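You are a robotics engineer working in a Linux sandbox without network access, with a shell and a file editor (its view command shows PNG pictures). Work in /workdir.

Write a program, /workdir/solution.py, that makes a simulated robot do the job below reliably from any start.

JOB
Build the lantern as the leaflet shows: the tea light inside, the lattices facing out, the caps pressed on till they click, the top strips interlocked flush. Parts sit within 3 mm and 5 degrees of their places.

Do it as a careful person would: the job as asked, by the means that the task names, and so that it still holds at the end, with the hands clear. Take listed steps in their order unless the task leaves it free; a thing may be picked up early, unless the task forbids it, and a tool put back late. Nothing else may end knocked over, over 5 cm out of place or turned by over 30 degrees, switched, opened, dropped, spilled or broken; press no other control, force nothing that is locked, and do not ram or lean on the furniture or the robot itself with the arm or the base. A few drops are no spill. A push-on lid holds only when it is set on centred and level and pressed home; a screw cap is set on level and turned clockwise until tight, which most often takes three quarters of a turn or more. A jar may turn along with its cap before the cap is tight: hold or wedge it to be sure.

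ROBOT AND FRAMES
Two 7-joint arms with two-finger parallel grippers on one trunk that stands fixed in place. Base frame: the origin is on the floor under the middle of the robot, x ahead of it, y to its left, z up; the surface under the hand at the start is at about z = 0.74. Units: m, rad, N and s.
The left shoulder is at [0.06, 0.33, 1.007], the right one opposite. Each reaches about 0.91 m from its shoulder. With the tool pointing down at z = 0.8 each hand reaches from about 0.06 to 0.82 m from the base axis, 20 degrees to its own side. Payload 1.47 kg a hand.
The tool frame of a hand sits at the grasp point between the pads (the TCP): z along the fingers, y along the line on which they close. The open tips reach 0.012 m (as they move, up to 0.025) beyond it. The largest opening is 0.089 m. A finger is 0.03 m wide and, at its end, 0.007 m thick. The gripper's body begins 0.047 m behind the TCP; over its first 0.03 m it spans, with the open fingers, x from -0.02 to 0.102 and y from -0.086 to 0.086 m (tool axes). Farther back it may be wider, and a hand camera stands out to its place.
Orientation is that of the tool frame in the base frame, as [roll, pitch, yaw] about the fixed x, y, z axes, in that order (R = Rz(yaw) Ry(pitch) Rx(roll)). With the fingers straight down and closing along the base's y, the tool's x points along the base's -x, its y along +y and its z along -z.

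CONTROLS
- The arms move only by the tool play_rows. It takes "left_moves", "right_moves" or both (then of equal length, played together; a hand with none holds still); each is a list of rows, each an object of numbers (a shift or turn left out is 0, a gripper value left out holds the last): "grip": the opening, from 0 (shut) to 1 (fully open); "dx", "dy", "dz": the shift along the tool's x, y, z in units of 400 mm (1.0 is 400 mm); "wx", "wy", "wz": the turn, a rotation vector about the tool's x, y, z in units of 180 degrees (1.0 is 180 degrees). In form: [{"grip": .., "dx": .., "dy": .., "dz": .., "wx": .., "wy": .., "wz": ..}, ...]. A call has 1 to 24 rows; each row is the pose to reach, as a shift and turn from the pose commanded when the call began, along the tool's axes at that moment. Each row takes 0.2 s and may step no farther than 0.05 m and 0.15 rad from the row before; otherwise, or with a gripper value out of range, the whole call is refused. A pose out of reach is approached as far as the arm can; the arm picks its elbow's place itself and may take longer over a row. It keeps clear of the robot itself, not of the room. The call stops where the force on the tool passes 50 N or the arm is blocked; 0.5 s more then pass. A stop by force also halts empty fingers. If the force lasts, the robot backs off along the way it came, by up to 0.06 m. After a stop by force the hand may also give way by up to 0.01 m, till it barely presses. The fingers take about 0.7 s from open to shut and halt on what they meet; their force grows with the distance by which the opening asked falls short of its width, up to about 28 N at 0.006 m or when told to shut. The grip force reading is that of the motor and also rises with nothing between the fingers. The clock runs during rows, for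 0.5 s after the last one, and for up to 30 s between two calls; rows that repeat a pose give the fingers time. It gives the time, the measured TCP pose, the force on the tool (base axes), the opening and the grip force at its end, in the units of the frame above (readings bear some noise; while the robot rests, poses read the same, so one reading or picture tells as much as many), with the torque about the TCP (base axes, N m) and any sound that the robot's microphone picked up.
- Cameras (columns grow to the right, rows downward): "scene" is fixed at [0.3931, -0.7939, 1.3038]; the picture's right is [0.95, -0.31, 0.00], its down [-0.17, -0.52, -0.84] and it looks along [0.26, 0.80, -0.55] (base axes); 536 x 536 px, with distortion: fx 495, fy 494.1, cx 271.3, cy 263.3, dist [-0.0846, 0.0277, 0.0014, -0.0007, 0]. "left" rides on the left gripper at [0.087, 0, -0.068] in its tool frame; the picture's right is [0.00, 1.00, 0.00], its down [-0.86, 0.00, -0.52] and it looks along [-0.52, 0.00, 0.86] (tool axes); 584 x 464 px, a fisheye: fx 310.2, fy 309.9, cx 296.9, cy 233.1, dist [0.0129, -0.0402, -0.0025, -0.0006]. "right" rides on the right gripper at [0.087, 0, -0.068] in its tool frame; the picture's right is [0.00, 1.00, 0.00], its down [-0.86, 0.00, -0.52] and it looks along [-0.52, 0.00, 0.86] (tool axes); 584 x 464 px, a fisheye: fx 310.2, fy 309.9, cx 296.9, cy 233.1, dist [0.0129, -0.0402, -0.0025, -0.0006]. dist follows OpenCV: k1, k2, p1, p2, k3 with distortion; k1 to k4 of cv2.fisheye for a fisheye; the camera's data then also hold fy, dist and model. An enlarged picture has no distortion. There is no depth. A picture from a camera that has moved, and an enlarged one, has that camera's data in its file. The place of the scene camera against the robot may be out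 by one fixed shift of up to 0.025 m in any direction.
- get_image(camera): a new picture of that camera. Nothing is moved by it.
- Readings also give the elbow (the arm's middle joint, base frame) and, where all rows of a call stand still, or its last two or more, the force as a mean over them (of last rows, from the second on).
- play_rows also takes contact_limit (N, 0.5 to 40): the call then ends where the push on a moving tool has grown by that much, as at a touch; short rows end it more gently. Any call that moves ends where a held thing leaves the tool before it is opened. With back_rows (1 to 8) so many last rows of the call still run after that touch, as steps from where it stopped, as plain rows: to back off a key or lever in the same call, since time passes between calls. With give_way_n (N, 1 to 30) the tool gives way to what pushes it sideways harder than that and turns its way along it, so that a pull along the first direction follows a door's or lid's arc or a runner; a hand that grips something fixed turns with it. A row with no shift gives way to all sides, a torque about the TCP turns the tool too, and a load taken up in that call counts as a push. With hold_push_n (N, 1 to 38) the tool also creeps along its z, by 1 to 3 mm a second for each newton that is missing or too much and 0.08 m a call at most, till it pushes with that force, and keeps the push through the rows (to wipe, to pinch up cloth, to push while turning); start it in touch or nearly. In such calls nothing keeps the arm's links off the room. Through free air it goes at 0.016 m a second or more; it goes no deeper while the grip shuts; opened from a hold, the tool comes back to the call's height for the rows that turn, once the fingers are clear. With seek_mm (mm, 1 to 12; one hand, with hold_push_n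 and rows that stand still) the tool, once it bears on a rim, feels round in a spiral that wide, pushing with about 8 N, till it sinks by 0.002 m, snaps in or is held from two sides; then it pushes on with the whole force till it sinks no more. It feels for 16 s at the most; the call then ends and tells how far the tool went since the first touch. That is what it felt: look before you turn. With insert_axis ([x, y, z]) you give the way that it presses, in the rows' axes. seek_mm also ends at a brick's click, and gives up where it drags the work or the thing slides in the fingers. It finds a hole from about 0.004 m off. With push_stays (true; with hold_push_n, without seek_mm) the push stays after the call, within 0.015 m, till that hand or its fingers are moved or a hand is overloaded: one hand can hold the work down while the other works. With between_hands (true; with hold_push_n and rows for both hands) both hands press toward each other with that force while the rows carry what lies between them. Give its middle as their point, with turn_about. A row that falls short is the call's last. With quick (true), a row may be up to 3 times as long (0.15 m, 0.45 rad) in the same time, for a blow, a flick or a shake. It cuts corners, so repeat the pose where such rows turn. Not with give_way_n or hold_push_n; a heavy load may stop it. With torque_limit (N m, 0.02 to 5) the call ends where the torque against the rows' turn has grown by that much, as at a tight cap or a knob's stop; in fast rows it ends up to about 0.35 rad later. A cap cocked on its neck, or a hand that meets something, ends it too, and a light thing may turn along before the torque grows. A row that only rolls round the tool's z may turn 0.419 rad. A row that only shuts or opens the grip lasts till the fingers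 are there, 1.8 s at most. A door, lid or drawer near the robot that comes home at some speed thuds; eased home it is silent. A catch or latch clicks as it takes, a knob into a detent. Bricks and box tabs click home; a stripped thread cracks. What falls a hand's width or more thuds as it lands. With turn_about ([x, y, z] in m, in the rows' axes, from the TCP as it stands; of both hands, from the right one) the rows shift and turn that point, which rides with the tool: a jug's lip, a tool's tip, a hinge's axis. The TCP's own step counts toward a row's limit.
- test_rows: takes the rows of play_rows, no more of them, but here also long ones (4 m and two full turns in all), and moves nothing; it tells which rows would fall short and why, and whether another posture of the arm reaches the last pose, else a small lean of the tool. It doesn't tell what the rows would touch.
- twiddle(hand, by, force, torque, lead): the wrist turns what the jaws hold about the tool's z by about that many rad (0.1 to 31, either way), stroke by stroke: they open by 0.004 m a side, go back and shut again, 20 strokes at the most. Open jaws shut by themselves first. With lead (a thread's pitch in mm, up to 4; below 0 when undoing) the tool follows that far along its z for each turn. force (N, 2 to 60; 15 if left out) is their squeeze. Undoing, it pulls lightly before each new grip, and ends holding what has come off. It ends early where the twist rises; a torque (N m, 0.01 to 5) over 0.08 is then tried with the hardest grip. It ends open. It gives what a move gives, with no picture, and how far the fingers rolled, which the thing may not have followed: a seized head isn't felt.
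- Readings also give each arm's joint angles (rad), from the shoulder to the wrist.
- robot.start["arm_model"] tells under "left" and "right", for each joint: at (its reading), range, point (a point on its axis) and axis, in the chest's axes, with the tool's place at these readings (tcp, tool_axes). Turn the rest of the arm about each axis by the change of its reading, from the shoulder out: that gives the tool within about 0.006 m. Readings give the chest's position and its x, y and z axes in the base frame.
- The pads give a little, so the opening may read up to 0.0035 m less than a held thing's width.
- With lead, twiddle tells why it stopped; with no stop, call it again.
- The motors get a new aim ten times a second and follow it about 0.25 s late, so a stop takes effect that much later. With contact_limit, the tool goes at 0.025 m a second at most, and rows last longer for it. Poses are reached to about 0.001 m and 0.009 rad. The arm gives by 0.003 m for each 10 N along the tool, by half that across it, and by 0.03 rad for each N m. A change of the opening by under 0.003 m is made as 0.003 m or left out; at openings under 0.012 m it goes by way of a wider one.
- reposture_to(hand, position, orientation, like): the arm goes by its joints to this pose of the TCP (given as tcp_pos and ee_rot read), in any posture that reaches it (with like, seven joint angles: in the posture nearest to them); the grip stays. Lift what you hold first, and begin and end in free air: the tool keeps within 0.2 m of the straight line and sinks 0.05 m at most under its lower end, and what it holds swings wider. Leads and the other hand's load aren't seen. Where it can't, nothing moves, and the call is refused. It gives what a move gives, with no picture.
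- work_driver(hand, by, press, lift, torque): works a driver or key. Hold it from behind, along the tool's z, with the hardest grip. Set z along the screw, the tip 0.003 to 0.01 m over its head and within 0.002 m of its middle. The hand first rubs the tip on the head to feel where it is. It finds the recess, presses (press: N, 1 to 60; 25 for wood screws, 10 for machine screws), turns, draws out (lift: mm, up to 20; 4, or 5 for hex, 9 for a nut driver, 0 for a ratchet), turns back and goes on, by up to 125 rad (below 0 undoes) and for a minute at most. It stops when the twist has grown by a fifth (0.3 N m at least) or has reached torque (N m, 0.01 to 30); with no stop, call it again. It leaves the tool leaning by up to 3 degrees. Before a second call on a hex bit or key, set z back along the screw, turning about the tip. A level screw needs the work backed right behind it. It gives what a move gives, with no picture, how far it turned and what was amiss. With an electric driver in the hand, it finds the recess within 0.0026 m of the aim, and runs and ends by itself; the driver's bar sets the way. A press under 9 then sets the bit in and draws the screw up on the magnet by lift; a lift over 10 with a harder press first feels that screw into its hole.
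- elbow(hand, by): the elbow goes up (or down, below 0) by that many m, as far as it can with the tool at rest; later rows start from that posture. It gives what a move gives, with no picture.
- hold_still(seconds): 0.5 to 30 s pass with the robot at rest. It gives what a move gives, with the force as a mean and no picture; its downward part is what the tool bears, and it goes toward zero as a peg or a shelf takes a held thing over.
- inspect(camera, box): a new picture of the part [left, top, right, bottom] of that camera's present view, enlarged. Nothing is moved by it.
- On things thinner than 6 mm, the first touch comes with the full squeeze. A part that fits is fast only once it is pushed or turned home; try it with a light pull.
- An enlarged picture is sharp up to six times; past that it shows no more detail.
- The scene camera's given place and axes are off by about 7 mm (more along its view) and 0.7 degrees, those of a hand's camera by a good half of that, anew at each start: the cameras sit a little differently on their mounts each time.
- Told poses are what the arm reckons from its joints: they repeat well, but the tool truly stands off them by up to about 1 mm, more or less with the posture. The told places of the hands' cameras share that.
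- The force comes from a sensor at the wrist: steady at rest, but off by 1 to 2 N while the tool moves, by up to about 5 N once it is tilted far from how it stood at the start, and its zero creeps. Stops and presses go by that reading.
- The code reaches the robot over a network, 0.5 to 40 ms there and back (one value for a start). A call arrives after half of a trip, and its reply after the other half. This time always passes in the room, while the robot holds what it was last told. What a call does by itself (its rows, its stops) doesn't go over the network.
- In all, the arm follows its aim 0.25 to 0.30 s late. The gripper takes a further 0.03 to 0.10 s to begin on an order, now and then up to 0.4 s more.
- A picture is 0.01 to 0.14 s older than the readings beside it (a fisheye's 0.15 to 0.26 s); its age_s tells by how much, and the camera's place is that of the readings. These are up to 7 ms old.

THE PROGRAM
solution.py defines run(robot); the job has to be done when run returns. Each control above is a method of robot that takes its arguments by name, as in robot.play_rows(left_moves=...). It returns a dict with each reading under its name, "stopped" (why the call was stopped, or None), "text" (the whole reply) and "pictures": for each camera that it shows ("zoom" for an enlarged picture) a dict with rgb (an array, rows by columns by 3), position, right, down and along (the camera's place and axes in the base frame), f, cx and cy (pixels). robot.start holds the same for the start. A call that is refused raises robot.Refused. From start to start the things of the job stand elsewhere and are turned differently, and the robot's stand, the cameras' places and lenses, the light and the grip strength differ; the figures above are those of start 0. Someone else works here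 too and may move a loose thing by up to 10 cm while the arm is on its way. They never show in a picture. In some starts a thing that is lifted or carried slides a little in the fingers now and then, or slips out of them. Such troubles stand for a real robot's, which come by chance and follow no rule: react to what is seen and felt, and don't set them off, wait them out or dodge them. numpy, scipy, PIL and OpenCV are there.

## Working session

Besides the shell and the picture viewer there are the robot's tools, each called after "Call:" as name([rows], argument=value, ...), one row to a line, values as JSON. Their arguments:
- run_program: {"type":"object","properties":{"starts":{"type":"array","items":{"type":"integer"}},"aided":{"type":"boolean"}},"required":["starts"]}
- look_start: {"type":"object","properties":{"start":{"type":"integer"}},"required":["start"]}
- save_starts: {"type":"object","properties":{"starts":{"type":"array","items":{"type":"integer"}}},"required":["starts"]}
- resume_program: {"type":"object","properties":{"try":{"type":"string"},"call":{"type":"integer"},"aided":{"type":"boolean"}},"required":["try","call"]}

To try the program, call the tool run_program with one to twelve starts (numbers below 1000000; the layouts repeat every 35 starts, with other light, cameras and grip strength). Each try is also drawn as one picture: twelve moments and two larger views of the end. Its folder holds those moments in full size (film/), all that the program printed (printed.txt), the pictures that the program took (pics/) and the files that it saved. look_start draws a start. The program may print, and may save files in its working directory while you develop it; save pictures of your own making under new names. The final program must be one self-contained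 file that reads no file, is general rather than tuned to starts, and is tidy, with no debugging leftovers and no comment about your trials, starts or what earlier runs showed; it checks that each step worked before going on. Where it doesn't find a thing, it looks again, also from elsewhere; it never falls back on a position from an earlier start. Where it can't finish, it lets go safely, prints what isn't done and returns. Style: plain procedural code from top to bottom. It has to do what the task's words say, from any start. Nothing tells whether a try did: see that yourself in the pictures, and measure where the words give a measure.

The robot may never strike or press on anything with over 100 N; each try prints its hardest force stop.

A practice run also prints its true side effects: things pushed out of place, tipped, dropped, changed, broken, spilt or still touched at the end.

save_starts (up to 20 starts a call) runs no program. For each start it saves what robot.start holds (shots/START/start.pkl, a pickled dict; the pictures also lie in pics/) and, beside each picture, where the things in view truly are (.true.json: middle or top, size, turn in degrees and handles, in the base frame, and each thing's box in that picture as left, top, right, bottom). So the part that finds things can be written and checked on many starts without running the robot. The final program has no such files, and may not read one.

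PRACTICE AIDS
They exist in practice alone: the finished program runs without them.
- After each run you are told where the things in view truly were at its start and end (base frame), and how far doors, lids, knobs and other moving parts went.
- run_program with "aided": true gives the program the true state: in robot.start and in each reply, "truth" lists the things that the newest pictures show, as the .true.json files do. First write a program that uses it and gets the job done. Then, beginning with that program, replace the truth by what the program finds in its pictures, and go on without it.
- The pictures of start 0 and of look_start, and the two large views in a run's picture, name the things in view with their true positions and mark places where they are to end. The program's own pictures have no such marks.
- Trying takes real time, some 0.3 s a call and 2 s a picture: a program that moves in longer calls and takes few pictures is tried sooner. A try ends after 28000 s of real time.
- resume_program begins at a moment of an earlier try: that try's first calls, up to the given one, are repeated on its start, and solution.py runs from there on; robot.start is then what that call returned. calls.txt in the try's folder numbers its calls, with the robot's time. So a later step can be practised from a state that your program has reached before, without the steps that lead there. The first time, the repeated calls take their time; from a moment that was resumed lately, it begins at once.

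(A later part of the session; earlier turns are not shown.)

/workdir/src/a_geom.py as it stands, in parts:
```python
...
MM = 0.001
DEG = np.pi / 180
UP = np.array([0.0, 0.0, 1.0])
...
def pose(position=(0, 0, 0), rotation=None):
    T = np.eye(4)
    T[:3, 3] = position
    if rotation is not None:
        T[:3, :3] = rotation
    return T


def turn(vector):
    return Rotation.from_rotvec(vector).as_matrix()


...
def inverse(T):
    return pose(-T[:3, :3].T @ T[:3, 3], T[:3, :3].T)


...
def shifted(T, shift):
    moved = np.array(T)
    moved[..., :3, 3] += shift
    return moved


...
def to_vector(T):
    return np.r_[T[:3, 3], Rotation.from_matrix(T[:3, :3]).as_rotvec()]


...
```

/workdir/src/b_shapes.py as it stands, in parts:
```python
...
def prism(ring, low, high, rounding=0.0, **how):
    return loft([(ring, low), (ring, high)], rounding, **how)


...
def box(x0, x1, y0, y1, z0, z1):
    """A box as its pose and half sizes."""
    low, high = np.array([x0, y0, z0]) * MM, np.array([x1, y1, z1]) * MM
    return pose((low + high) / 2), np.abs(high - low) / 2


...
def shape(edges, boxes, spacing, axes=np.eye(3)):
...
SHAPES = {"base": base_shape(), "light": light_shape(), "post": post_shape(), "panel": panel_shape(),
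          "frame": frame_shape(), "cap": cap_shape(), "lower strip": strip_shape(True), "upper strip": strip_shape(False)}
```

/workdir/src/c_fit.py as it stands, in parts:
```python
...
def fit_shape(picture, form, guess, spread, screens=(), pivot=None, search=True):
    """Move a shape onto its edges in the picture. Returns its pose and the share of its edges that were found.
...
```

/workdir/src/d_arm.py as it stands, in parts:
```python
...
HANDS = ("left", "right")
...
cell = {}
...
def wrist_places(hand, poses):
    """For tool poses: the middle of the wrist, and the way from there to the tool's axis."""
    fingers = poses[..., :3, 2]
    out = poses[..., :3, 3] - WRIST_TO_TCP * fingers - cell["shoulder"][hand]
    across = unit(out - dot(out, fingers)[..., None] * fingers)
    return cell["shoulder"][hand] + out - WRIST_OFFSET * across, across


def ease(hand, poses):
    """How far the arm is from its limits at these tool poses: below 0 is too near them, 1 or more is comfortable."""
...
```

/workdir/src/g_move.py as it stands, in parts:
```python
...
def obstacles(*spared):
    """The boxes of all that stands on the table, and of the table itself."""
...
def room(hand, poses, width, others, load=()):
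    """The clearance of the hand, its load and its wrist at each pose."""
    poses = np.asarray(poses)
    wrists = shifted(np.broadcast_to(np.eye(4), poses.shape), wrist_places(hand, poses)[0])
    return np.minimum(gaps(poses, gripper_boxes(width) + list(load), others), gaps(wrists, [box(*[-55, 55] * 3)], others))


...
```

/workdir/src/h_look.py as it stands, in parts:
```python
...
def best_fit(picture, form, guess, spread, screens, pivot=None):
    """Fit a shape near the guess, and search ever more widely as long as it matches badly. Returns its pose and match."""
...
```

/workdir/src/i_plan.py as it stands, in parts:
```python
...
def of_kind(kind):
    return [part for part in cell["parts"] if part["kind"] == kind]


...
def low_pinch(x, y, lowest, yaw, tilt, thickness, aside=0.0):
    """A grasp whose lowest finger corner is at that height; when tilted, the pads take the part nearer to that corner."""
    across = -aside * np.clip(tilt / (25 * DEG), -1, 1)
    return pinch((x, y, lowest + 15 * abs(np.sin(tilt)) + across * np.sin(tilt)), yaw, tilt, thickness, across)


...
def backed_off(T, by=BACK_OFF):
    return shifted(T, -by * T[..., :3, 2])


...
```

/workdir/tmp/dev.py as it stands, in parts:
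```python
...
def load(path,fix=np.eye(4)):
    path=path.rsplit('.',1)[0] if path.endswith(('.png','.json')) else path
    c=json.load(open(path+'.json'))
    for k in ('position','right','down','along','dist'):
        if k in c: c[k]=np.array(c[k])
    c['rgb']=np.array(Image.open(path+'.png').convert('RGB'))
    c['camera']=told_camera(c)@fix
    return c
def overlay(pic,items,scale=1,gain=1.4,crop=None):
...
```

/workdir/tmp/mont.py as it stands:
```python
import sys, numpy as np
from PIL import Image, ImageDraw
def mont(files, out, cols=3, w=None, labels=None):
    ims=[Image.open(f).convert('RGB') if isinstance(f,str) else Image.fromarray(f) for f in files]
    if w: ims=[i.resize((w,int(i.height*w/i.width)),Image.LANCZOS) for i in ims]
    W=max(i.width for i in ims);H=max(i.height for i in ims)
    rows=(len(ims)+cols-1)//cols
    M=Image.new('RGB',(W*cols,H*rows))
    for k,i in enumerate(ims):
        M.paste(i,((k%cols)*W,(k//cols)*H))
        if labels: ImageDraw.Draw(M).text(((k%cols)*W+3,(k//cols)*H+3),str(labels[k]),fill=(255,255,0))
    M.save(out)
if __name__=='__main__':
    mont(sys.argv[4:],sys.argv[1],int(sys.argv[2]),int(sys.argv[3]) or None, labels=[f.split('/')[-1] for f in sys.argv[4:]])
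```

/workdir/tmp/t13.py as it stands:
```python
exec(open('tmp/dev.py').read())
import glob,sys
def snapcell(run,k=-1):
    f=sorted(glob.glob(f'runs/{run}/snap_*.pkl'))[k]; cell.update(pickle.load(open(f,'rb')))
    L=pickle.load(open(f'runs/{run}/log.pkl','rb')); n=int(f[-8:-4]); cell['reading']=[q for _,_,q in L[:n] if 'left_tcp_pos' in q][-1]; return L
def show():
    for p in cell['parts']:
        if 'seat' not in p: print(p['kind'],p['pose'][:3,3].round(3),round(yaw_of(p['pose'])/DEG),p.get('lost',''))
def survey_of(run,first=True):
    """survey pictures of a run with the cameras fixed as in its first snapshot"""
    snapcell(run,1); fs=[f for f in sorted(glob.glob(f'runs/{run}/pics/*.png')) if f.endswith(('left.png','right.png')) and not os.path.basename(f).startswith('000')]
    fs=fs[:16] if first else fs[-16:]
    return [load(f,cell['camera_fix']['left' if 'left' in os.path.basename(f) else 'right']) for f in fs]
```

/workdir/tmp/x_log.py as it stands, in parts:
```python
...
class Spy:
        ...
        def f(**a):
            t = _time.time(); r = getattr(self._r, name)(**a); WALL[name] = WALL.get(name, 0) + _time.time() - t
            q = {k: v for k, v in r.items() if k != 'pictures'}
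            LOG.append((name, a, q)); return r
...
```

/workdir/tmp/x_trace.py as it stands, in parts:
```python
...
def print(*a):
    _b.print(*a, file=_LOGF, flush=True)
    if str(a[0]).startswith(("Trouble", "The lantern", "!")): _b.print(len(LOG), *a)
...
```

```bash
cd /workdir && python3 tmp/stats.py 015 019 020 | cut -c1-2500; grep -H "not in the fingers" runs/*/printed.txt; for r in 014_start48 015_start52 019_start79 020_start79 020_start82 020_start76; do echo == $r; head -c 900 runs/$r/printed.txt; done; ls runs/020_start82 | grep -v "ov_\|snap_"
```

```text
light 34 last down pct [0.7 0.8 1.2 2.  2.2] seat max [0.69 0.57 2.22 0.37 0.36 0.  ]
post 136 last down pct [-2.6 -1.6 -0.8 -0.2  1.6] seat max [0.8  1.06 2.63 0.64 0.5  0.41]
panel 123 last down pct [-1.3 -0.2  0.6  1.5  6.7] seat max [0.32 0.57 0.85 0.22 0.23 0.58]
frame 28 last down pct [-0.7 -0.3  0.3  1.3  1.8] seat max [0.83 0.95 0.72 0.21 0.15 0.37]
cap 108 last down pct [0.8 2.  2.6 3.4 4.5] seat max [0.87 0.84 4.16 0.58 0.4  0.  ]
lower strip 48 last down pct [-1.4 -0.9 -0.3  0.3  1.2] seat max [0.75 0.45 1.11 0.67 0.61 0.33]
upper strip 47 last down pct [-1.2 -0.8  0.3  2.   2.5] seat max [0.63 0.44 1.06 1.   0.61 0.31]
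upper strip ('start39', '427', [5.0, 5.1, -0.2])
upper strip ('start67', '357', [5.7, 3.9, 4.0, 2.4])
upper strip ('start67', '386', [7.6, 4.3, 12.2, 3.0, 3.7, 2.0])
upper strip ('start50', '401', [8.4, 1.7])
upper strip ('start51', '452', [6.3, 0.6])
upper strip ('start59', '355', [9.1, 9.1, 8.3, -0.9])
upper strip ('start59', '378', [5.0, 4.8, 0.5])
upper strip ('start66', '371', [6.1, 0.4])
upper strip ('start66', '389', [6.1, 6.1, 6.2, 6.1, 13.6, 5.7, 5.3, 6.3, 5.6, 2.1])
upper strip ('start70', '393', [2.6, 2.4])
upper strip ('tart100', '364', [5.4, 5.1, -0.7])
upper strip ('start71', '371', [5.7, -0.2])
upper strip ('start76', '467', [5.9, -1.2])
upper strip ('start79', '418', [6.1, 0.9])
upper strip ('start80', '527', [4.6, 4.4, 4.3, 6.1, -0.2])
upper strip ('start88', '499', [6.1, 6.0, -0.6])
upper strip ('start99', '382', [4.1, 0.2])
post ('start59', '113', [11.1, -1.1])
post ('start61', '83', [9.4, -2.0])
post ('start66', '114', [10.3, -1.2])
post ('start48', '67', [10.1, -1.1])
post ('start50', '56', [10.5, -1.1])
post ('start51', '84', [10.1, 9.9, -1.3])
post ('start59', '92', [10.1, -1.2])
post ('start59', '114', [9.8, -1.0])
post ('start78', '108', [10.2, -0.7])
post ('tart100', '94', [10.6, -0.7])
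post ('start71', '72', [10.4, -0.7])
post ('start76', '94', [10.0, -1.4])
post ('start76', '114', [10.8, -0.5])
post ('start80', '72', [10.3, -0.7])
post ('start80', '105', [11.3, 11.3, -0.4])
post ('start82', '106', [10.3, -0.7])
post ('start82', '124', [10.6, -0.7])
post ('start89', '98', [10.7, -0.6])
post ('start92', '101', [9.6, 9.4, -2.0])
post ('start93', '110', [11.0, 10.6, -1.3])
post ('start99', '63', [10.2, 10.3, -0.9])
post ('start99', '90', [10.6, 10.7, -0.9])
post ('start99', '127', [10.5, -0.7])
cap ('start60', '286', [9.0, 3.3])
cap ('start48', '271', [8.4, 2.6])
cap ('start51', '316', [10.2, 4.0])
cap ('start66', '244', [7.5, 1.8])
cap ('start76', '256', [6.8, 1.5])
lower strip ('start49', '346', [5.3, 3.6, -0.8])
lower strip ('start50', '382', [7.7, 0.1])
lower strip ('start78', '353', [4.2, -0.5])
lower strip ('start71', '329', [2.6, -1.4])
panel ('start51', '220', [125.4, 1.6])
panel ('start52', '190', [18.2, 2.5])
panel ('start79', '144', [2.7, 2.7, 28.6, 2.7, 23.4, 18.3, 3.5, 3.4, 23.4, 19.4, 2.5, 2.9, 24.2, 18.1, 2.6, 2.5])
panel ('start79', '142', [15.3, 6.7])
panel ('start80', '150', [6.6, 6.2])
panel ('start89', '153', [21.5, 0.4])
light ('start76', '58', [2.9, 2.9, 1.6])
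slides [('015_start51', '55', 'panel', [-5.66, 0.03, -13.09]), ('015_start52', '32', 'panel', [-2.36, -0.99, 6.18]), ('015_start56', '52', 'cap', [0.18, -0.63, 3.56]), ('015_start56', '59', 'cap', [0.53, -0.54, 3.68]), ('015_start59', '8', 'post', [-0.71, 1.2, 4.13]), ('015_start59', '17', 'post', [-0.01, 1.3, 9.97]), ('015_start59', '52', 'panel', [-4.88, 1.54, 7.88]), ('015_start60', '64', 'cap', [-0.1, -0.81, 3.63]), ('015_start66', '47', 'cap', [1.15, -1.67, 3.6]), ('019_start48', '47', 'frame', [-0.01, 0.66, 4.06]), ('019_start51', '67', 'cap', [-0.56, -0.22, 3.7]), ('019_start52', '32', 'panel', [4.73, -0.43, 10.76]), ('019_start52', '32', 'panel', [0.57, 0.62, 33.74]), ('019_start59', '53', 'cap', [0.11, 0.26, 3.94]), ('020_start100', '60', 'cap', [0.18, -0.12, 3.87]), ('020_start71', '52', 'cap', [-0.0, 0.49, 4.11]), ('020_start71', '59', 'cap', [0.59, -0.03, 4.16]), ('020_start79', '26', 'panel', [4.0, 1.2, 9.94]), ('020_start79', '36', 'panel', [4.05, 0.03, 8.39]), ('020_start79', '36', 'panel', [2.8, 0.33, 14.33]), ('020_start80', '61', 'cap', [0.22, -0.11, 3.67]), ('020_start88', '54', 'cap', [0.45, 0.11, 3.56]), ('020_start89', '56', 'cap', [0.06, 0.68, 3.65]), ('020_start97', '48', 'cap', [-0.76, 0.92, 4.24])]
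low [('015_start51', '24', 'post', '0.71'), ('015_start51', '54', 'panel', '0.66'), ('015_start51', '55', 'panel', '0.70'), ('015_start51', '62', 'lantern', '0.30'), ('015_start52', '32', 'lantern', '0.70'), ('015_start52', '32', 'panel', '0.59'), ('015_start52', '33', 'lantern', '0.55'), ('015_start52', '33', 'panel', '0.54'), ('015_start52', '34', 'lantern', '0.67'), ('015_start52', '34', 'panel', '0.61'), ('015_start59', '55', 'panel', '0.70'), ('015_start59', '60', 'lantern', '0.37'), ('019_start50', '52', 'cap', '0.06'), ('019_start51', '58', 'frame', '0.36'), ('019_start52', '32', 'panel', '0.66'), ('020_start76', '53', 'cap', '0.09'), ('020_start76', '87', 'upper_strip', '0.54'), ('020_start88', '3', 'lantern', '0.56'), ('020_start92', '41', 'panel', '0.70')]
runs/014_start48/printed.txt:TROUBLE the panel is not in the fingers
runs/015_start52/printed.txt:trouble 182 the panel is not in the fingers
runs/019_start79/printed.txt:trouble 246 the panel is not in the fingers
runs/020_start76/printed.txt:430 Trouble: the upper strip is not in the fingers
runs/020_start79/printed.txt:234 Trouble: the frame is not in the fingers
runs/020_start82/printed.txt:189 Trouble: the panel is not in the fingers
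== 014_start48
TROUBLE the panel is not in the fingers
== 015_start52
trouble 182 the panel is not in the fingers
END the panel is not to be found
== 019_start79
trouble 246 the panel is not in the fingers
END the panel is not to be found
== 020_start79
234 Trouble: the frame is not in the fingers
453 The lantern is built.
== 020_start82
189 Trouble: the panel is not in the fingers
223 Trouble: the panel is not to be found
258 Trouble: the panel is not to be found
292 Trouble: the panel is not to be found
328 Trouble: the panel is not to be found
328 The lantern is not finished: gave up on fit next
== 020_start76
256 Trouble: the cap is not where it was
430 Trouble: the upper strip is not in the fingers
467 Trouble: the upper strip is not where it was
518 Trouble: no upper strip was found
518 Trouble: no upper strip was found
518 Trouble: no upper strip was found
518 Trouble: no upper strip was found
518 Trouble: no upper strip was found
518 The lantern is not finished: gave up on fit next
calls.txt
film
film.png
fits.pkl
log.pkl
pics
printed.txt
solution.py
trace.txt
```

```bash
cd /workdir && cat > tmp/t21.py <<'EOF'
exec(open('tmp/t13.py').read())
snapcell('020_start93',1)
part=max(of_kind('cap'),key=lambda p:p['pose'][0,3]); print(part['pose'][:3,3])
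others=obstacles(part)
res=[]
for yaw in np.arange(0,360,5):
  for tilt in np.arange(20,75,5):
    g=low_pinch(0,0,3,yaw*DEG,tilt*DEG,20,9); T=part['pose']@g['pose']
    for hand in HANDS:
        w,across=wrist_places(hand,T); out=w-cell['shoulder'][hand]; st=np.linalg.norm(out)
        e=min(ease(hand,X) for X in (T,backed_off(T),shifted(T,UP*.01)))
        if e>-0.3: res.append((round(float(e),2),hand,yaw,tilt,round(st,3),round(float(ease(hand,T)),2),round(room(hand,[T],0.034,others)[0]*1000,1)))
res.sort(reverse=True)
for r in res[:14]: print(r)
print(cell['robot'].start['arm_model']['right']['range'] if 'robot' in cell else pickle.load(open('shots/23/start.pkl','rb'))['arm_model']['right']['range'])
EOF
python3 tmp/t21.py
```

```text
[ 0.88 -0.05  0.74]
(0.09, 'right', np.int64(165), np.int64(70), np.float64(0.637), 0.09, np.float64(-11.7))
(0.07, 'right', np.int64(170), np.int64(55), np.float64(0.638), 0.07, np.float64(3.3))
(0.06, 'right', np.int64(165), np.int64(65), np.float64(0.638), 0.06, np.float64(-4.5))
(0.05, 'right', np.int64(215), np.int64(45), np.float64(0.639), 0.05, np.float64(3.4))
(0.04, 'right', np.int64(235), np.int64(70), np.float64(0.64), 0.04, np.float64(-1.4))
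(0.04, 'right', np.int64(175), np.int64(50), np.float64(0.638), 0.06, np.float64(3.3))
(0.03, 'right', np.int64(230), np.int64(55), np.float64(0.64), 0.03, np.float64(3.3))
(0.03, 'right', np.int64(225), np.int64(50), np.float64(0.64), 0.03, np.float64(3.3))
(0.01, 'right', np.int64(235), np.int64(65), np.float64(0.641), 0.01, np.float64(3.2))
(0.01, 'right', np.int64(180), np.int64(45), np.float64(0.642), 0.01, np.float64(3.4))
(0.01, 'right', np.int64(165), np.int64(60), np.float64(0.641), 0.01, np.float64(-4.5))
(0.0, 'right', np.int64(185), np.int64(45), np.float64(0.638), 0.06, np.float64(3.4))
(-0.01, 'right', np.int64(230), np.int64(60), np.float64(0.636), 0.1, np.float64(3.3))
(-0.02, 'right', np.int64(220), np.int64(45), np.float64(0.643), -0.02, np.float64(3.4))
[[-3.05433, 3.05433], [-2.02458, 2.05949], [-3.05433, 3.05433], [-0.05236, 3.15905], [-3.05433, 3.05433], [-1.65806, 3.10669], [-3.05433, 3.05433]]
```

```bash
cd /workdir && cat > tmp/t22.py <<'EOF'
import pickle,numpy as np
np.set_printoptions(precision=3,suppress=True)
for run in ['014_start48','015_start52','019_start79','020_start79','020_start82']:
    L=pickle.load(open(f'runs/{run}/log.pkl','rb'))
    for k,(n,a,q) in enumerate(L):
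        if 'held thing' in str(q.get('stopped')) :
            h='left' if 'left_moves' in a else 'right'
            print(run,k+1,q['stopped'][:90], q.get('heard'))
            for n2,a2,q2 in L[k-3:k+1]:
                if h+'_tcp_pos' in q2: print('   ',n2,len(a2.get(h+'_moves',[])),q2['time_s'],q2[h+'_tcp_pos'],q2[h+'_width'])
            rows=a[h+'_moves']; print('   rows',[tuple(round(r[c]*400) for c in('dx','dy','dz')) for r in rows][:12])
EOF
python3 tmp/t22.py
```

```text
014_start48 142 stopped in row 5 (left hand): the held thing left the tool; the commanded pose is now the  None
    play_rows 7 271.5 [0.6575, 0.3296, 0.8677] 0.02
    play_rows 1 272.4 [0.6578, 0.3296, 0.8677] 0.006
    play_rows 5 274.0 [0.6576, 0.3296, 0.8899] 0.006
    play_rows 17 275.6 [0.6574, 0.3288, 1.0374] 0.0
   rows [(0, 0, -36), (0, 0, -72), (0, 0, -108), (0, 0, -144), (0, 0, -180), (0, 0, -180), (30, 25, -180), (60, 49, -180), (90, 73, -180), (120, 98, -180), (150, 122, -180), (180, 146, -180)]
015_start52 182 stopped in row 6 (left hand): the held thing left the tool; the commanded pose is now the  None
    play_rows 2 338.1 [0.5106, 0.1739, 1.0515] 0.0059
    play_rows 2 339.8 [0.5104, 0.1754, 1.0554] 0.0059
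    play_rows 6 341.8 [0.5102, 0.1749, 1.0254] 0.0
   rows [(0, 0, 5), (0, 0, 10), (0, -1, 14), (0, -1, 19), (0, -1, 24), (0, -1, 29)]
019_start79 246 stopped in row 7 (left hand): the held thing left the tool; the commanded pose is now the  thud, thud
    play_rows 6 461.2 [0.6492, 0.2303, 0.8531] 0.02
    play_rows 1 462.4 [0.6493, 0.2303, 0.8533] 0.006
    play_rows 5 463.9 [0.6495, 0.2306, 0.8764] 0.006
    play_rows 17 465.9 [0.6406, 0.2212, 1.0546] 0.0
   rows [(0, 0, -36), (0, 0, -72), (0, 0, -108), (0, 0, -144), (0, 0, -180), (0, 0, -180), (29, 27, -180), (58, 53, -180), (88, 79, -180), (117, 105, -180), (147, 131, -180), (176, 157, -180)]
020_start79 234 stopped in row 4 (left hand): the held thing left the tool; the commanded pose is now the  None
    play_rows 6 442.0 [0.6903, 0.3684, 0.7682] 0.0421
    play_rows 1 443.2 [0.6902, 0.3684, 0.7683] 0.0281
    play_rows 3 444.3 [0.6902, 0.3683, 0.7788] 0.0281
    play_rows 24 445.9 [0.6896, 0.3675, 0.9152] 0.0
   rows [(0, 0, -36), (0, 0, -72), (0, 0, -108), (0, 0, -144), (0, 0, -180), (0, 0, -180), (-22, 9, -180), (-44, 17, -180), (-66, 26, -180), (-89, 35, -180), (-111, 44, -180), (-133, 53, -180)]
020_start82 189 stopped in row 6 (left hand): the held thing left the tool; the commanded pose is now the  None
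    play_rows 7 364.3 [0.5421, 0.3796, 0.8548] 0.0201
    play_rows 1 365.4 [0.5416, 0.3797, 0.8548] 0.0061
    play_rows 5 367.0 [0.5417, 0.3802, 0.8764] 0.0061
    play_rows 21 368.6 [0.5411, 0.3782, 1.0274] 0.0
   rows [(0, 0, -37), (0, 0, -75), (0, 0, -112), (0, 0, -150), (0, 0, -150), (-13, -4, -150), (-27, -9, -151), (-40, -14, -151), (-53, -18, -152), (-67, -23, -152), (-80, -27, -153), (-93, -32, -153)]
```

```bash
cd /workdir && for r in 020_start71 020_start80 020_start88; do echo == $r; awk '/^upper strip/{p=1} p' runs/$r/trace.txt | grep -v "lantern m=\|side " | cut -c1-80 | head -60 | awk '{printf "%s | ", $0} NR%3==0{print ""}'; done
```

```text
== 020_start71
upper strip left 0.0 1 |     #79 upper_strip m=0.96 [-1.09 -0.62 -0.13 -0.01  0.12 -0.27] |   width 0.0082 [-0.2, -0.2, 0.2] 27.2 [ 0.07 -1.5  -0.54 -0.41  0.   -3.81] | 
    #80 upper_strip m=0.90 [ 0.24  1.08 -1.65  0.04  0.39  0.04] |   align [-1.82  1.56 -4.74 -1.26 11.27  4.6 ] |     #81 upper_strip m=0.90 [ 0.22  1.06 -1.35  0.12  0.06  0.07] | 
  align [  0.08  -0.43   0.67  -2.89 -10.05   1.56] |     #82 upper_strip m=0.91 [ 0.3   1.1  -1.06  0.   -0.15  0.07] |   align [ 0.19  0.1  -0.16  0.9  -1.86 -8.29] | 
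  down 3 5.7 [0.1, -0.2, -0.3] |   down 6 -0.2 [-0.3, -0.3, 0.2] |     #83 upper_strip m=0.99 [ 0.28  0.28 -0.43 -0.08  0.27  0.06] | 
  seat 0.99 [ 0.28  0.28 -0.43 -0.08  0.27  0.06] | == call 389 step t=699 wall=913 | upper strip left 0.0 3 | 
    #84 upper_strip m=0.90 [ 5.75 -0.25 -1.09  0.01  0.13  0.26] |   width 0.0082 [0.0, -0.3, -0.4] 27.9 [ 0.57 -0.38 -0.71  3.59  0.    2.05] |     #85 upper_strip m=0.90 [ 3.51  0.88 -2.22  0.08  0.03  0.12] | 
  align [ 4.14 -2.53 -5.41 -0.77 -4.06  2.31] |     #86 upper_strip m=0.90 [ 0.16  0.12 -0.32  0.11  0.16 -0.11] |   align [-1.2   1.22 -0.01 -0.63 -7.26  0.11] | 
    #87 upper_strip m=0.91 [ 0.08  0.22 -0.5   0.08  0.4  -0.11] |   align [  0.69  -0.3   -0.14   1.02 -11.09   0.24] |     #88 upper_strip m=0.91 [ 0.19  0.16 -0.16  0.08  0.23 -0.12] | 
  align [-0.78  0.29  0.01  1.79  4.74  0.23] |   down 3 15.4 [-0.4, -0.5, 0.4] |     #89 upper_strip m=0.91 [ 0.16  0.   -0.39  0.08  0.52 -0.03] | 
  align [-0.14  0.07 -0.06  3.04 -0.77 -0.07] |   down 3 15.7 [-0.3, -0.3, -0.2] |     #90 upper_strip m=0.89 [ 0.13  0.13 -0.23  0.11  0.37 -0.12] | 
  align [ 1.42 -0.32  0.92  1.94  3.11 -0.07] |     #91 upper_strip m=0.91 [ 0.13  0.13 -0.36  0.08  0.47 -0.1 ] |   align [ 0.06 -0.02 -0.68  2.3   0.99  0.47] | 
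  down 3 15.6 [0.1, -0.1, -0.2] |     #92 upper_strip m=0.91 [ 0.11  0.02 -0.33  0.09  0.39 -0.03] |   align [-2.56  0.34  0.96  2.39  2.17  0.22] | 
    #93 upper_strip m=0.89 [ 0.26  0.12 -0.38  0.08  0.48 -0.08] |   align [ 0.61  0.06 -0.89  2.72  0.31  1.  ] |   down 3 15.4 [0.0, -0.6, 0.2] | 
    #94 upper_strip m=0.90 [ 0.22  0.13 -0.14  0.09  0.25 -0.1 ] |   align [1.18 1.32 1.09 2.58 5.33 0.61] |     #95 upper_strip m=0.94 [ 0.19  0.12 -0.55  0.08  0.62 -0.12] | 
  align [-0.73  0.18 -0.47  2.67 -1.7   0.46] |   down 3 15.4 [0.2, 0.0, 0.2] |     #96 upper_strip m=0.90 [ 0.12  0.13 -0.45  0.05  0.58 -0.13] | 
  align [ 0.27 -2.85 -0.03  1.68 -0.81  0.58] |     #97 upper_strip m=0.91 [ 0.2   0.2   0.04  0.06  0.05 -0.1 ] |   align [ 0.29 -0.12  0.56  1.76  8.83  0.58] | 
  down 3 15.0 [-0.1, -0.5, -0.1] |     #98 upper_strip m=0.91 [ 0.21  0.09 -0.26  0.1   0.42 -0.09] |   align [ 2.03  1.87 -0.56  3.84  1.54  0.09] | 
    #99 upper_strip m=0.91 [ 0.15  0.14 -0.12  0.05  0.1  -0.07] |   align [-0.23 -0.18 -0.21  1.87  6.55  0.99] |   down 3 15.2 [-0.1, -0.3, 0.1] | 
    #100 upper_strip m=0.92 [ 0.17  0.18 -0.05  0.06  0.06 -0.05] |   align [-4.29 -0.44  0.44  2.71  8.32  1.08] |     #101 upper_strip m=0.91 [ 0.21  0.18  0.11  0.1  -0.04 -0.07] | 
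  align [-0.22 -0.27 -0.11  2.91  8.82  1.07] |   down 3 8.2 [-0.3, 0.0, 0.6] |   down 6 8.2 [-0.4, -0.2, 0.3] | 
== 020_start80
upper strip right 0.0 3 |     #78 upper_strip m=0.91 [-3.3   1.02 -0.96 -0.01 -0.1   0.56] |   width 0.0082 [0.9, 0.3, 0.2] 28.0 [ 0.32 -0.95  0.21 -3.59  2.    1.24] | 
    #79 upper_strip m=0.87 [ 4.73 -0.3  -1.79 -0.17  0.02 -0.14] |   align [-7.41 -1.53 -6.03  2.05  2.34 -3.  ] |     #80 upper_strip m=0.92 [ 0.24 -0.07 -0.88 -0.19  0.44 -0.02] | 
  align [ 0.36 -0.01  0.23  4.18 10.76 -2.65] |     #81 upper_strip m=0.85 [ 0.2   0.13 -0.2   0.02  0.09  0.02] |     #81 upper_strip m=0.90 [-0.29  0.2   1.29  0.02 -1.32  0.  ] | 
  align [  0.52   0.34   1.88  -1.7  -34.32  -2.54] |     #82 upper_strip m=0.89 [ 0.28 -0.12 -0.73 -0.25  0.48  0.06] |   align [-0.1  -0.12 -1.76  1.77 23.93  1.41] | 
  down 3 15.9 [1.0, 0.5, 0.8] |     #83 upper_strip m=0.89 [ 0.32 -0.1  -0.8  -0.21  0.46 -0.01] |   align [-0.58  0.36 -0.58  0.96  7.85  2.6 ] | 
  down 3 15.9 [1.4, 0.6, 0.7] |     #84 upper_strip m=0.91 [ 0.21 -0.05 -0.53 -0.25  0.29 -0.05] |   align [-1.53 -0.05  0.5   1.59  5.35  3.07] | 
    #85 upper_strip m=0.89 [ 0.17 -0.09 -0.57 -0.26  0.31  0.01] |   align [ 0.08 -0.24 -0.04  1.83  5.03  3.35] |   down 3 15.5 [0.9, 0.6, 0.9] | 
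    #86 upper_strip m=0.87 [ 0.07 -0.07 -0.67 -0.24  0.29 -0.02] |   align [ 2.42  0.1  -0.63  1.95  7.19  3.7 ] |     #87 upper_strip m=0.89 [ 0.29 -0.13 -0.76 -0.24  0.43  0.05] | 
  align [ 0.1  -0.79  0.82  1.43  6.87  3.83] |   down 3 15.8 [1.1, 0.7, 1.0] |     #88 upper_strip m=0.90 [ 0.22 -0.1  -0.23 -0.3   0.09 -0.04] | 
  align [-0.73 -1.3   0.54  2.79  0.79  2.69] |     #89 upper_strip m=0.90 [ 0.33 -0.06 -0.68 -0.26  0.5   0.03] |   align [-0.77  0.3  -1.02  1.94  7.64  4.26] | 
  down 3 15.8 [1.1, 0.6, 0.9] |     #90 upper_strip m=0.91 [ 0.26 -0.08 -0.42 -0.25  0.28 -0.03] |   align [0.02 2.38 0.72 1.07 3.87 3.04] | 
    #91 upper_strip m=0.88 [ 0.3  -0.01 -0.49 -0.24  0.36  0.01] |   align [-0.29 -0.7  -0.38  1.74  4.98  3.64] |   down 3 15.6 [1.2, 0.2, 1.0] | 
    #92 upper_strip m=0.91 [ 0.28 -0.04 -0.41 -0.26  0.3  -0.02] |   align [-2.01 -1.05 -0.53  2.51  4.31  3.97] |     #93 upper_strip m=0.90 [ 0.25 -0.09 -0.33 -0.28  0.24 -0.02] | 
  align [-0.44  0.18 -0.35  1.42  2.49  3.64] |   down 3 15.4 [1.1, 0.7, 0.9] |     #94 upper_strip m=0.89 [ 0.02 -0.05 -0.35 -0.28  0.02 -0.01] | 
  align [ 5.24 -0.06  0.47  2.28  1.66  3.27] |     #95 upper_strip m=0.89 [ 0.3  -0.14 -0.55 -0.28  0.36  0.03] |   align [-0.61 -0.42  0.44  2.67  5.49  3.27] | 
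  down 3 15.1 [1.6, 0.6, 0.1] | Trouble: the upper strip does not go into its place | == call 431 step t=735 wall=1015 | 
upper strip right 0.0 3 |     #96 upper_strip m=0.91 [-2.44 -1.78  0.02 -0.04  0.02  0.5 ] |   width 0.0082 [1.5, 0.9, 0.6] 28.1 [-0.28 -0.68 -0.11 -1.59 -1.    5.98] | 
    #97 upper_strip m=0.90 [ 2.53 -0.21  1.1  -0.39  0.04 -0.07] |   align [-5.42 -1.06 -4.17  4.28  1.21  2.46] |     #98 upper_strip m=0.87 [ 2.47 -0.38  1.23  0.01 -0.08 -0.03] | 
  align [ 0.96  0.26  2.22 -2.02 -1.88  3.87] |   down 3 12.3 [1.7, 0.8, 0.7] |   down 6 12.3 [1.4, 0.6, 0.8] | 
  down 10 12.2 [1.5, 0.6, 0.6] |     #99 upper_strip m=0.90 [ 2.62 -0.28  0.8  -0.31  0.24 -0.07] |   align [ 0.22  0.29 -0.41  1.93  5.71  3.  ] | 
== 020_start88
upper strip right 0.0 3 |     #81 upper_strip m=0.93 [ 1.77 -1.38 -0.46 -0.01 -0.02 -1.  ] |   width 0.0081 [0.1, 0.2, 0.4] 27.7 [ 0.32 -0.36  0.63  4.59 -2.    0.3 ] | 
    #82 upper_strip m=0.97 [-0.61  0.95  0.96  0.11 -0.69  0.05] |   align [  2.4   -0.45  -2.57  -4.02 -15.68   3.13] |     #83 upper_strip m=0.98 [-0.62  1.07  1.05  0.07 -0.74 -0.01] | 
  align [-1.16  0.44 -1.85 -0.26  4.04 -5.65] |     #84 upper_strip m=0.97 [-0.59  1.08  0.71  0.11 -0.61  0.09] |   align [-0.17  0.22  0.18 -2.44  5.52 -4.89] | 
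  down 3 -0.1 [0.2, 0.8, 0.7] |     #85 upper_strip m=1.00 [ 0.21  0.19 -0.78 -0.02  0.49  0.08] |   seat 1.0 [ 0.21  0.19 -0.78 -0.02  0.49  0.08] | 
== call 428 step t=784 wall=1005 | upper strip left 0.0 1 |     #86 upper_strip m=0.97 [-1.39 -2.1  -1.95  0.03 -0.01  0.35] | 
  width 0.0081 [0.2, 0.1, 0.0] 27.8 [ 0.74 -1.02 -0.26 -1.59  2.    0.74] |     #87 upper_strip m=0.84 [-4.24  0.97  1.06  0.06  0.48 -0.12] |     #87 upper_strip m=0.98 [-5.85  0.98  3.15  0.17 -0.74 -0.09] | 
  align [  4.21  -1.42  -1.13  -0.06 -10.65  -4.84] |     #88 upper_strip m=0.96 [-0.18  0.03  0.07  0.08 -0.16  0.02] |   align [ 0.63  0.35 -0.06 -0.98 -3.62  2.09] | 
  down 3 8.1 [0.2, 0.2, 0.4] |   down 6 8.1 [0.2, 0.1, 0.5] |   down 10 8.2 [0.5, 0.2, 0.2] | 
    #89 upper_strip m=0.99 [-0.51  0.25  0.62  0.18 -0.57  0.  ] |   align [ 0.84  0.47  0.57  1.81 -8.55  4.  ] |   down 3 7.7 [0.3, 0.1, 0.7] | 
  down 6 7.7 [0.3, -0.3, 0.3] |   down 10 7.7 [0.2, 0.1, 0.2] |     #90 upper_strip m=0.98 [-0.48  0.13  0.68  0.19 -0.51  0.02] | 
  align [-1.42 -0.44 -0.36 -2.89 -6.82  3.84] |     #91 upper_strip m=0.97 [-0.19  0.12  0.03  0.06 -0.1  -0.08] |   align [ 0.21  0.4  -0.29 -0.36  0.57  2.19] | 
  down 3 8.1 [0.2, 0.0, 0.4] |   down 6 8.1 [0.0, 0.1, 0.5] |   down 10 8.1 [-0.1, 0.1, 0.8] | 
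    #92 upper_strip m=0.99 [-0.32  0.09  0.46  0.17 -0.32  0.02] |   align [  3.04  -0.32  -0.35  -1.47 -10.58   4.13] |     #93 upper_strip m=1.00 [-0.41 -0.01  0.61  0.19 -0.49  0.07] | 
  align [ 0.18  0.32  0.26  2.41 -0.67 -4.1 ] |   down 3 7.7 [-0.1, 0.1, 0.0] |   down 6 7.5 [0.1, 0.3, 0.5] | 
  down 10 7.4 [0.2, 0.2, -0.1] |     #94 upper_strip m=0.98 [-0.19  0.17  0.2   0.12 -0.18 -0.02] |   align [-1.66 -1.   -0.36 -3.02  6.15 -4.34] | 
    #95 upper_strip m=1.00 [-0.38  0.06  0.68  0.18 -0.48  0.05] |   align [ 0.68 -0.17  0.46 -2.04  0.95 -2.51] |   down 3 7.4 [0.5, 0.3, 0.3] | 
  down 6 7.4 [0.3, -0.1, 0.6] |   down 10 7.4 [0.5, -0.1, 0.5] |     #96 upper_strip m=0.99 [-0.51  0.02  0.56  0.16 -0.51  0.07] | 
  align [-0.27  2.36  0.59 -2.82  1.87 -2.78] |     #97 upper_strip m=0.99 [-0.38 -0.    0.36  0.17 -0.36  0.04] |   align [ 0.59 -0.33 -0.24 -0.77  4.36 -3.27] | 
  down 3 7.8 [0.1, 0.0, 0.1] |   down 6 7.8 [0.1, 0.1, 0.7] |   down 10 7.8 [0.2, 0.2, 0.2] | 
    #98 upper_strip m=0.97 [-0.17  0.11  0.    0.08 -0.15  0.  ] |   align [-3.33 -1.16 -1.4  -6.04 10.36 -2.34] |     #99 upper_strip m=0.99 [-0.2   0.01  0.13  0.12 -0.22  0.  ] | 
```

```bash
cd /workdir && python3 tmp/mont.py tmp/m.png 3 600 runs/020_start71/ov_084.jpg runs/020_start71/ov_089.jpg runs/020_start80/ov_078.jpg runs/020_start80/ov_083.jpg runs/020_start88/ov_089.jpg runs/020_start88/ov_095.jpg
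```

```text
(no output)
```

View /workdir/tmp/m.png

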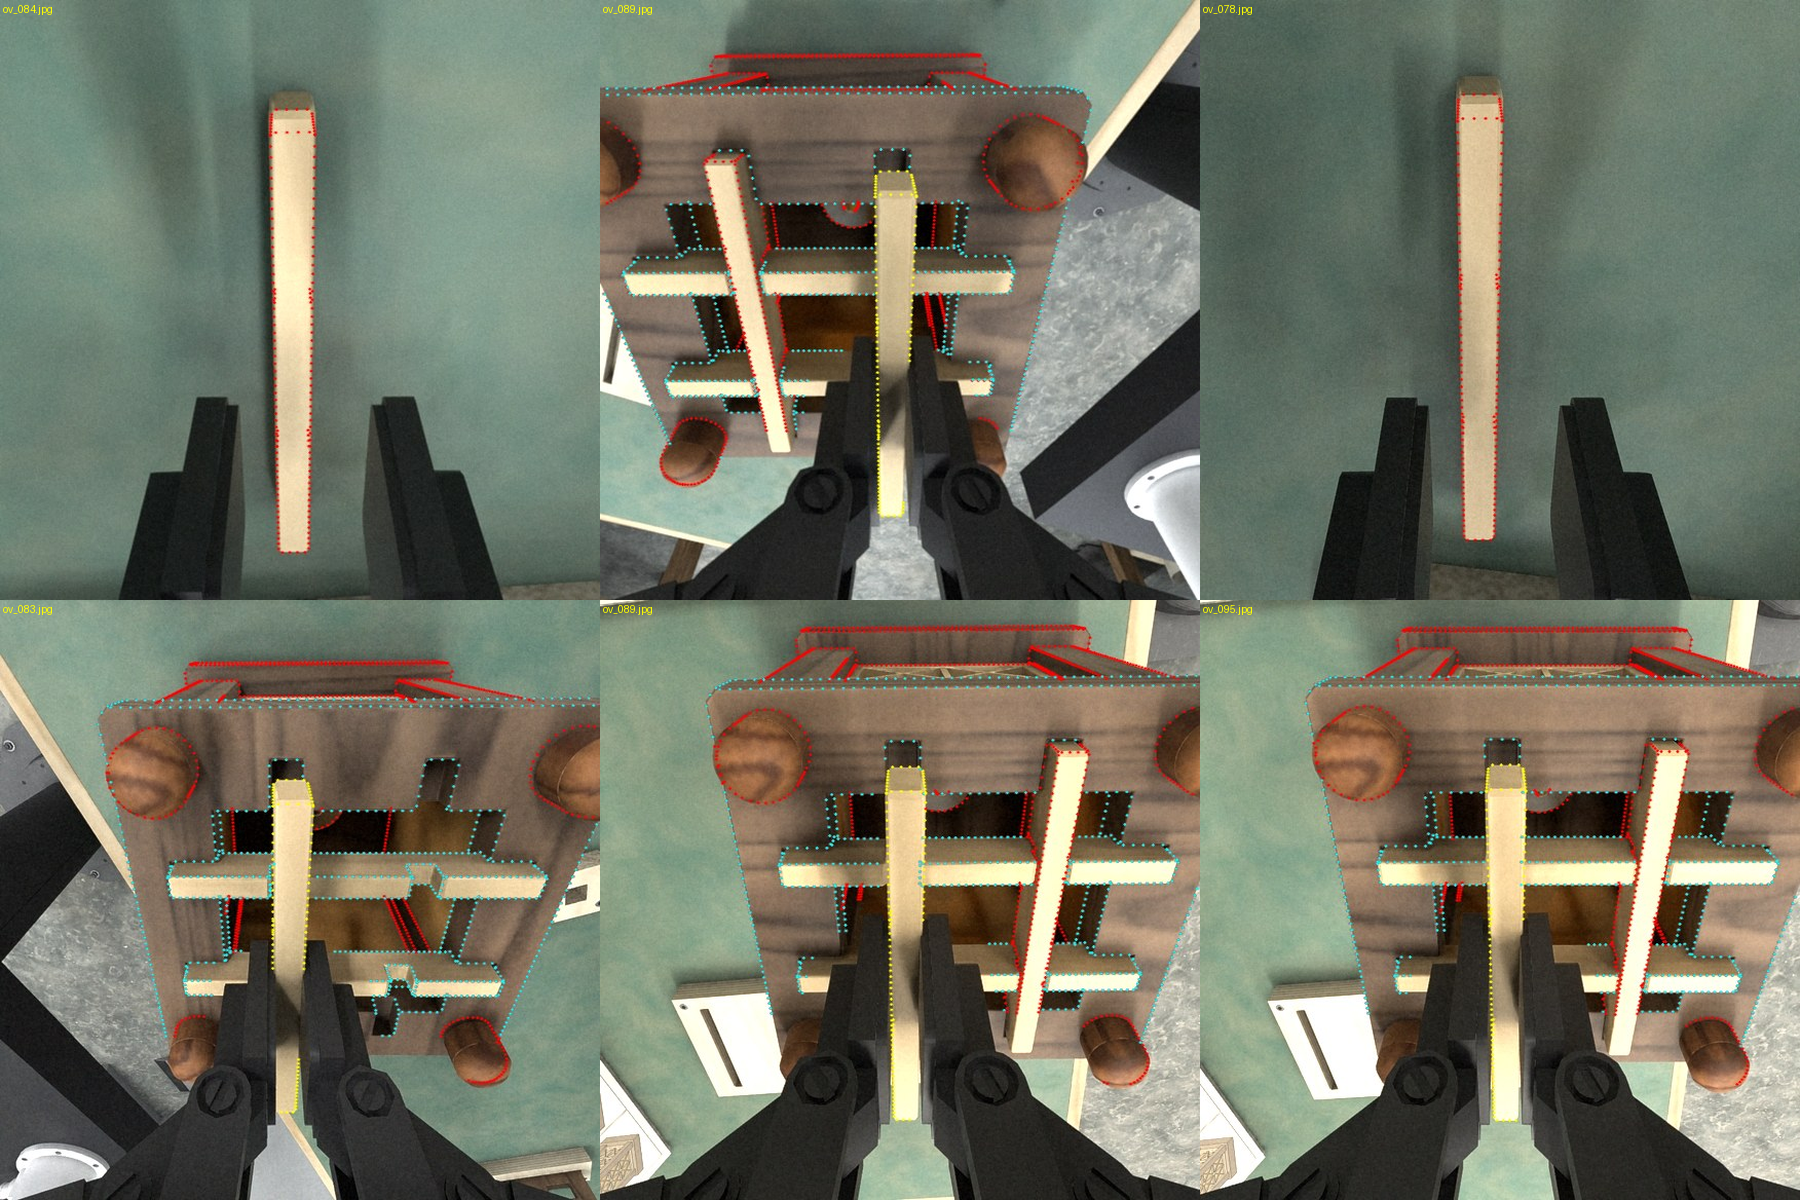

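```bash
cd /workdir && cat > tmp/t23.py <<'EOF'
exec(open('tmp/t13.py').read())
def getfit(run,n,kind=None):
    F,P=pickle.load(open(f'runs/{run}/fits.pkl','rb'))
    p=dict(P[n]); p['rgb']=cv2.imdecode(p['png'],1)
    return p,[f for f in F if f['n']==n and (kind is None or f['kind']==kind)]
EOF
cat > tmp/t24.py <<'EOF'
exec(open('tmp/t23.py').read())
ims=[]
for run,n in (('020_start71',84),('020_start71',79),('020_start71',89),('020_start80',78),('020_start80',83),('020_start88',89)):
    p,fs=getfit(run,n,'upper strip'); f=fs[-1]
    print(run,n,p.get('age_s'),round(f['match'],2))
    best=[]
    for dx in (-4,-2,0,2,4):
      for dz in (-3,0,3,6):
        T,m=fit_shape(p,SHAPES['upper strip'],f['T']@pose((dx*MM,0,dz*MM)),(3,3,6,.3,1,1.5),f['screens'],search=False)
        best.append((m,to_vector(inverse(f['T'])@T)/([MM]*3+[DEG]*3),T))
    best.sort(key=lambda b:-b[0]); print('   ',round(best[0][0],2),best[0][1],round(best[3][0],2),best[3][1])
    im=overlay(p,[('upper strip',f['T'],f['screens']),('upper strip',best[0][2],f['screens'])],scale=2,gain=1.2,crop=25)
    ims.append(cv2.resize(np.vstack([im[:260],im[-200:]]),None,fx=1.5,fy=1.5))
Image.fromarray(np.hstack(ims)).save('tmp/m.png')
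EOF
python3 tmp/t24.py
```

```text
020_start71 84 0.224 0.9
    0.96 [-3.68 -0.03  1.76  0.01 -1.21  0.  ] 0.91 [ 0.11  0.02 -0.2   0.04  0.18  0.01]
020_start71 79 0.243 0.96
    0.99 [-0.89 -0.02 -1.56 -0.01  1.25 -0.03] 0.92 [-4.9  -0.05 -4.14 -0.02  0.36 -0.06]
020_start71 89 0.23 0.91
    0.93 [-0.28  0.01  2.72 -0.04 -2.07  0.1 ] 0.92 [-0.09 -0.01  0.18 -0.04  0.19  0.02]
020_start80 78 0.217 0.91
    0.98 [ 3.77  0.02  1.81 -0.03  1.3   0.04] 0.91 [-0.31 -0.02 -0.65 -0.01  0.26 -0.03]
020_start80 83 0.202 0.89
    0.9 [-0.19 -0.07 -0.38  0.04  0.23 -0.05] 0.86 [ 0.05  0.01  0.89  0.03  0.68 -0.11]
020_start88 89 0.182 0.99
    0.99 [-0.11  0.02 -0.14  0.1   0.13  0.02] 0.98 [-0.43  0.01 -0.63  0.1   0.45 -0.06]
```

View /workdir/tmp/m.png

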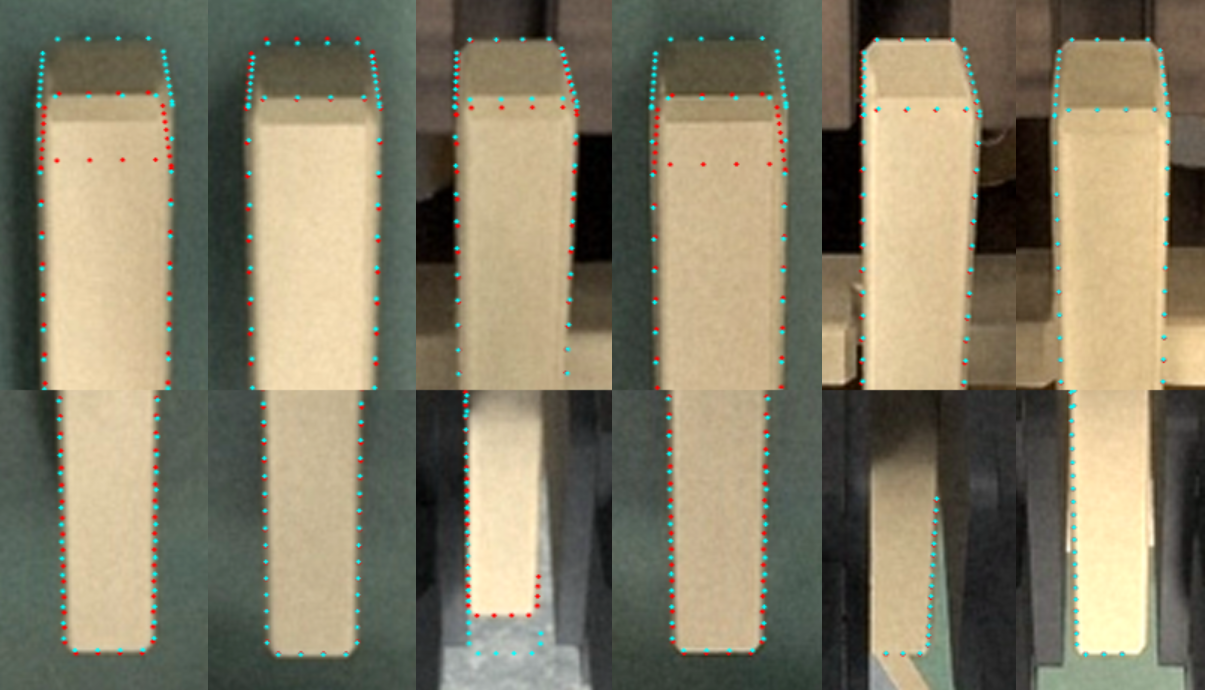

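```bash
cd /workdir && cat > tmp/t25.py <<'EOF'
exec(open('tmp/t23.py').read())
data=[]
for run in sorted(os.listdir('runs')):
    if run[:3] not in ('019','020') or not os.path.exists(f'runs/{run}/fits.pkl'): continue
    F,P=pickle.load(open(f'runs/{run}/fits.pkl','rb'))
    for a,f in enumerate(F):
        if f['kind'].endswith('strip') and f['pivot'] is None and f['guess'][2,3]<0.76:
            nxt=[g for g in F if g['n']==f['n']+1 and g['kind']==f['kind'] and g['pivot'] is not None]
            if not nxt: continue
            g=nxt[-1]; off=to_vector(inverse(g['guess'])@g['T'])
            p=dict(P[f['n']]); p2=dict(P[g['n']])
            data.append((run,f,p,off[0],g,p2))
pickle.dump(data,open('tmp/strips.pkl','wb')); print(len(data))
print(np.sort(np.array([d[3] for d in data])*1000).round(1))
EOF
python3 tmp/t25.py
cat > tmp/t26.py <<'EOF'
exec(open('tmp/t23.py').read())
data=pickle.load(open('tmp/strips.pkl','rb'))
def strip2(notches_up,c,both):
    side = [(56-c,-8),(56, c-8), (56, 8-c),(56-c,8)]
    for x in (21, -21):
        side += [(x + 4.3, 8), (x + 4.3, 0), (x - 4.3, 0), (x - 4.3, 8)]
    side = np.array(side + [(c-56,8),(-56, 8-c), (-56, c-8),(c-56,-8)], float) * (1 if notches_up else -1) + (0, 8)
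    kept = (0, 8) if notches_up else (8, 16)
    boxes = [box(-56, 56, -4, 4, *kept)] + [box(a, b, -4, 4, 0, 16) for a, b in ((-56, -25.3), (-16.7, 16.7), (25.3, 56))]
    return shape(prism(side, -4, 4, 1.0), boxes, 2.0, turn((np.pi / 2, 0, 0)))
S2={'lower strip':strip2(True,1.1,0),'upper strip':strip2(False,1.1,0)}
V={'A':(SHAPES,(2.5,2.5,1.5,.2,.2,1.5)),'A2':(SHAPES,(2.5,2.5,1.5,.2,.8,1.5)),'B':(S2,(2.5,2.5,.7,.2,.2,1.5)),'B2':(S2,(2.5,2.5,1.5,.2,.2,1.5)),'B3':(S2,(2.5,2.5,1.5,.2,.8,1.5))}
R={k:[] for k in V}; old=[]
for run,f,p,off,g,p2 in data:
    p=dict(p); p['rgb']=cv2.imdecode(p['png'],1); old.append(off*1000)
    for k,(S,sp) in V.items():
        T,m=best_fit(p,S[f['kind']],f['guess'],sp,f['screens'])
        d=to_vector(inverse(f['T'])@T); R[k].append(((off-d[0])*1000,m,(T[2,3]-f['guess'][2,3])*1000))
print('old',np.sort(abs(np.array(old)))[-10:].round(1),np.median(np.abs(old)))
for k in V:
    r=np.array(R[k]); print(k,np.sort(abs(r[:,0]))[-10:].round(1),np.median(abs(r[:,0])).round(2),'match',np.percentile(r[:,1],[0,10,50]),'z',np.percentile(r[:,2],[0,10,50,90,100]))
EOF
time python3 tmp/t26.py
```

```text
75
[-6.  -3.5 -2.2 -2.  -1.9 -1.8 -1.4 -1.3 -1.3 -1.2 -1.2 -1.2 -1.  -1.  -1.  -1.  -0.9 -0.9 -0.9 -0.8 -0.8 -0.8 -0.8 -0.7 -0.7 -0.7 -0.7 -0.6 -0.6 -0.5 -0.5 -0.5 -0.5
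 -0.5 -0.4 -0.4 -0.4 -0.3 -0.3 -0.1 -0.1 -0.1 -0.   0.1  0.1  0.1  0.1  0.1  0.1  0.1  0.2  0.2  0.2  0.3  0.3  0.3  0.4  0.4  0.4  0.4  0.5  0.6  0.6  0.6  0.6  0.8
  0.8  0.8  0.9  1.1  1.2  1.7  2.   2.5  4.7]
old [1.7 1.8 1.9 2.  2.  2.2 2.5 3.5 4.7 6. ] 0.6339279070350645
A [1.7 1.8 2.  2.1 2.2 2.9 3.7 4.1 5.1 5.8] 0.61 match [0.85 0.91 0.94] z [-3.33 -2.14 -0.64  0.49  2.56]
A2 [1.5 1.5 1.7 1.8 1.9 2.5 2.6 3.5 4.3 5.4] 0.52 match [0.85 0.92 0.96] z [-3.84 -2.46 -1.04  0.16  2.53]
B [2.4 2.9 3.1 3.3 3.3 3.4 3.7 4.5 4.7 5.5] 0.75 match [0.83 0.88 0.93] z [-2.   -1.09 -0.4   0.22  0.7 ]
B2 [3.4 3.8 3.9 4.2 4.4 4.6 4.8 4.8 5.4 5.7] 0.81 match [0.85 0.88 0.95] z [-3.91 -2.65 -0.9   0.39  2.5 ]
B3 [3.4 3.4 3.7 3.7 4.  4.2 4.6 4.7 5.1 5.3] 0.66 match [0.87 0.9  0.96] z [-3.41 -2.69 -1.11  0.29  2.25]
real	1m9.708s
user	1m17.053s
sys	0m2.643s
```

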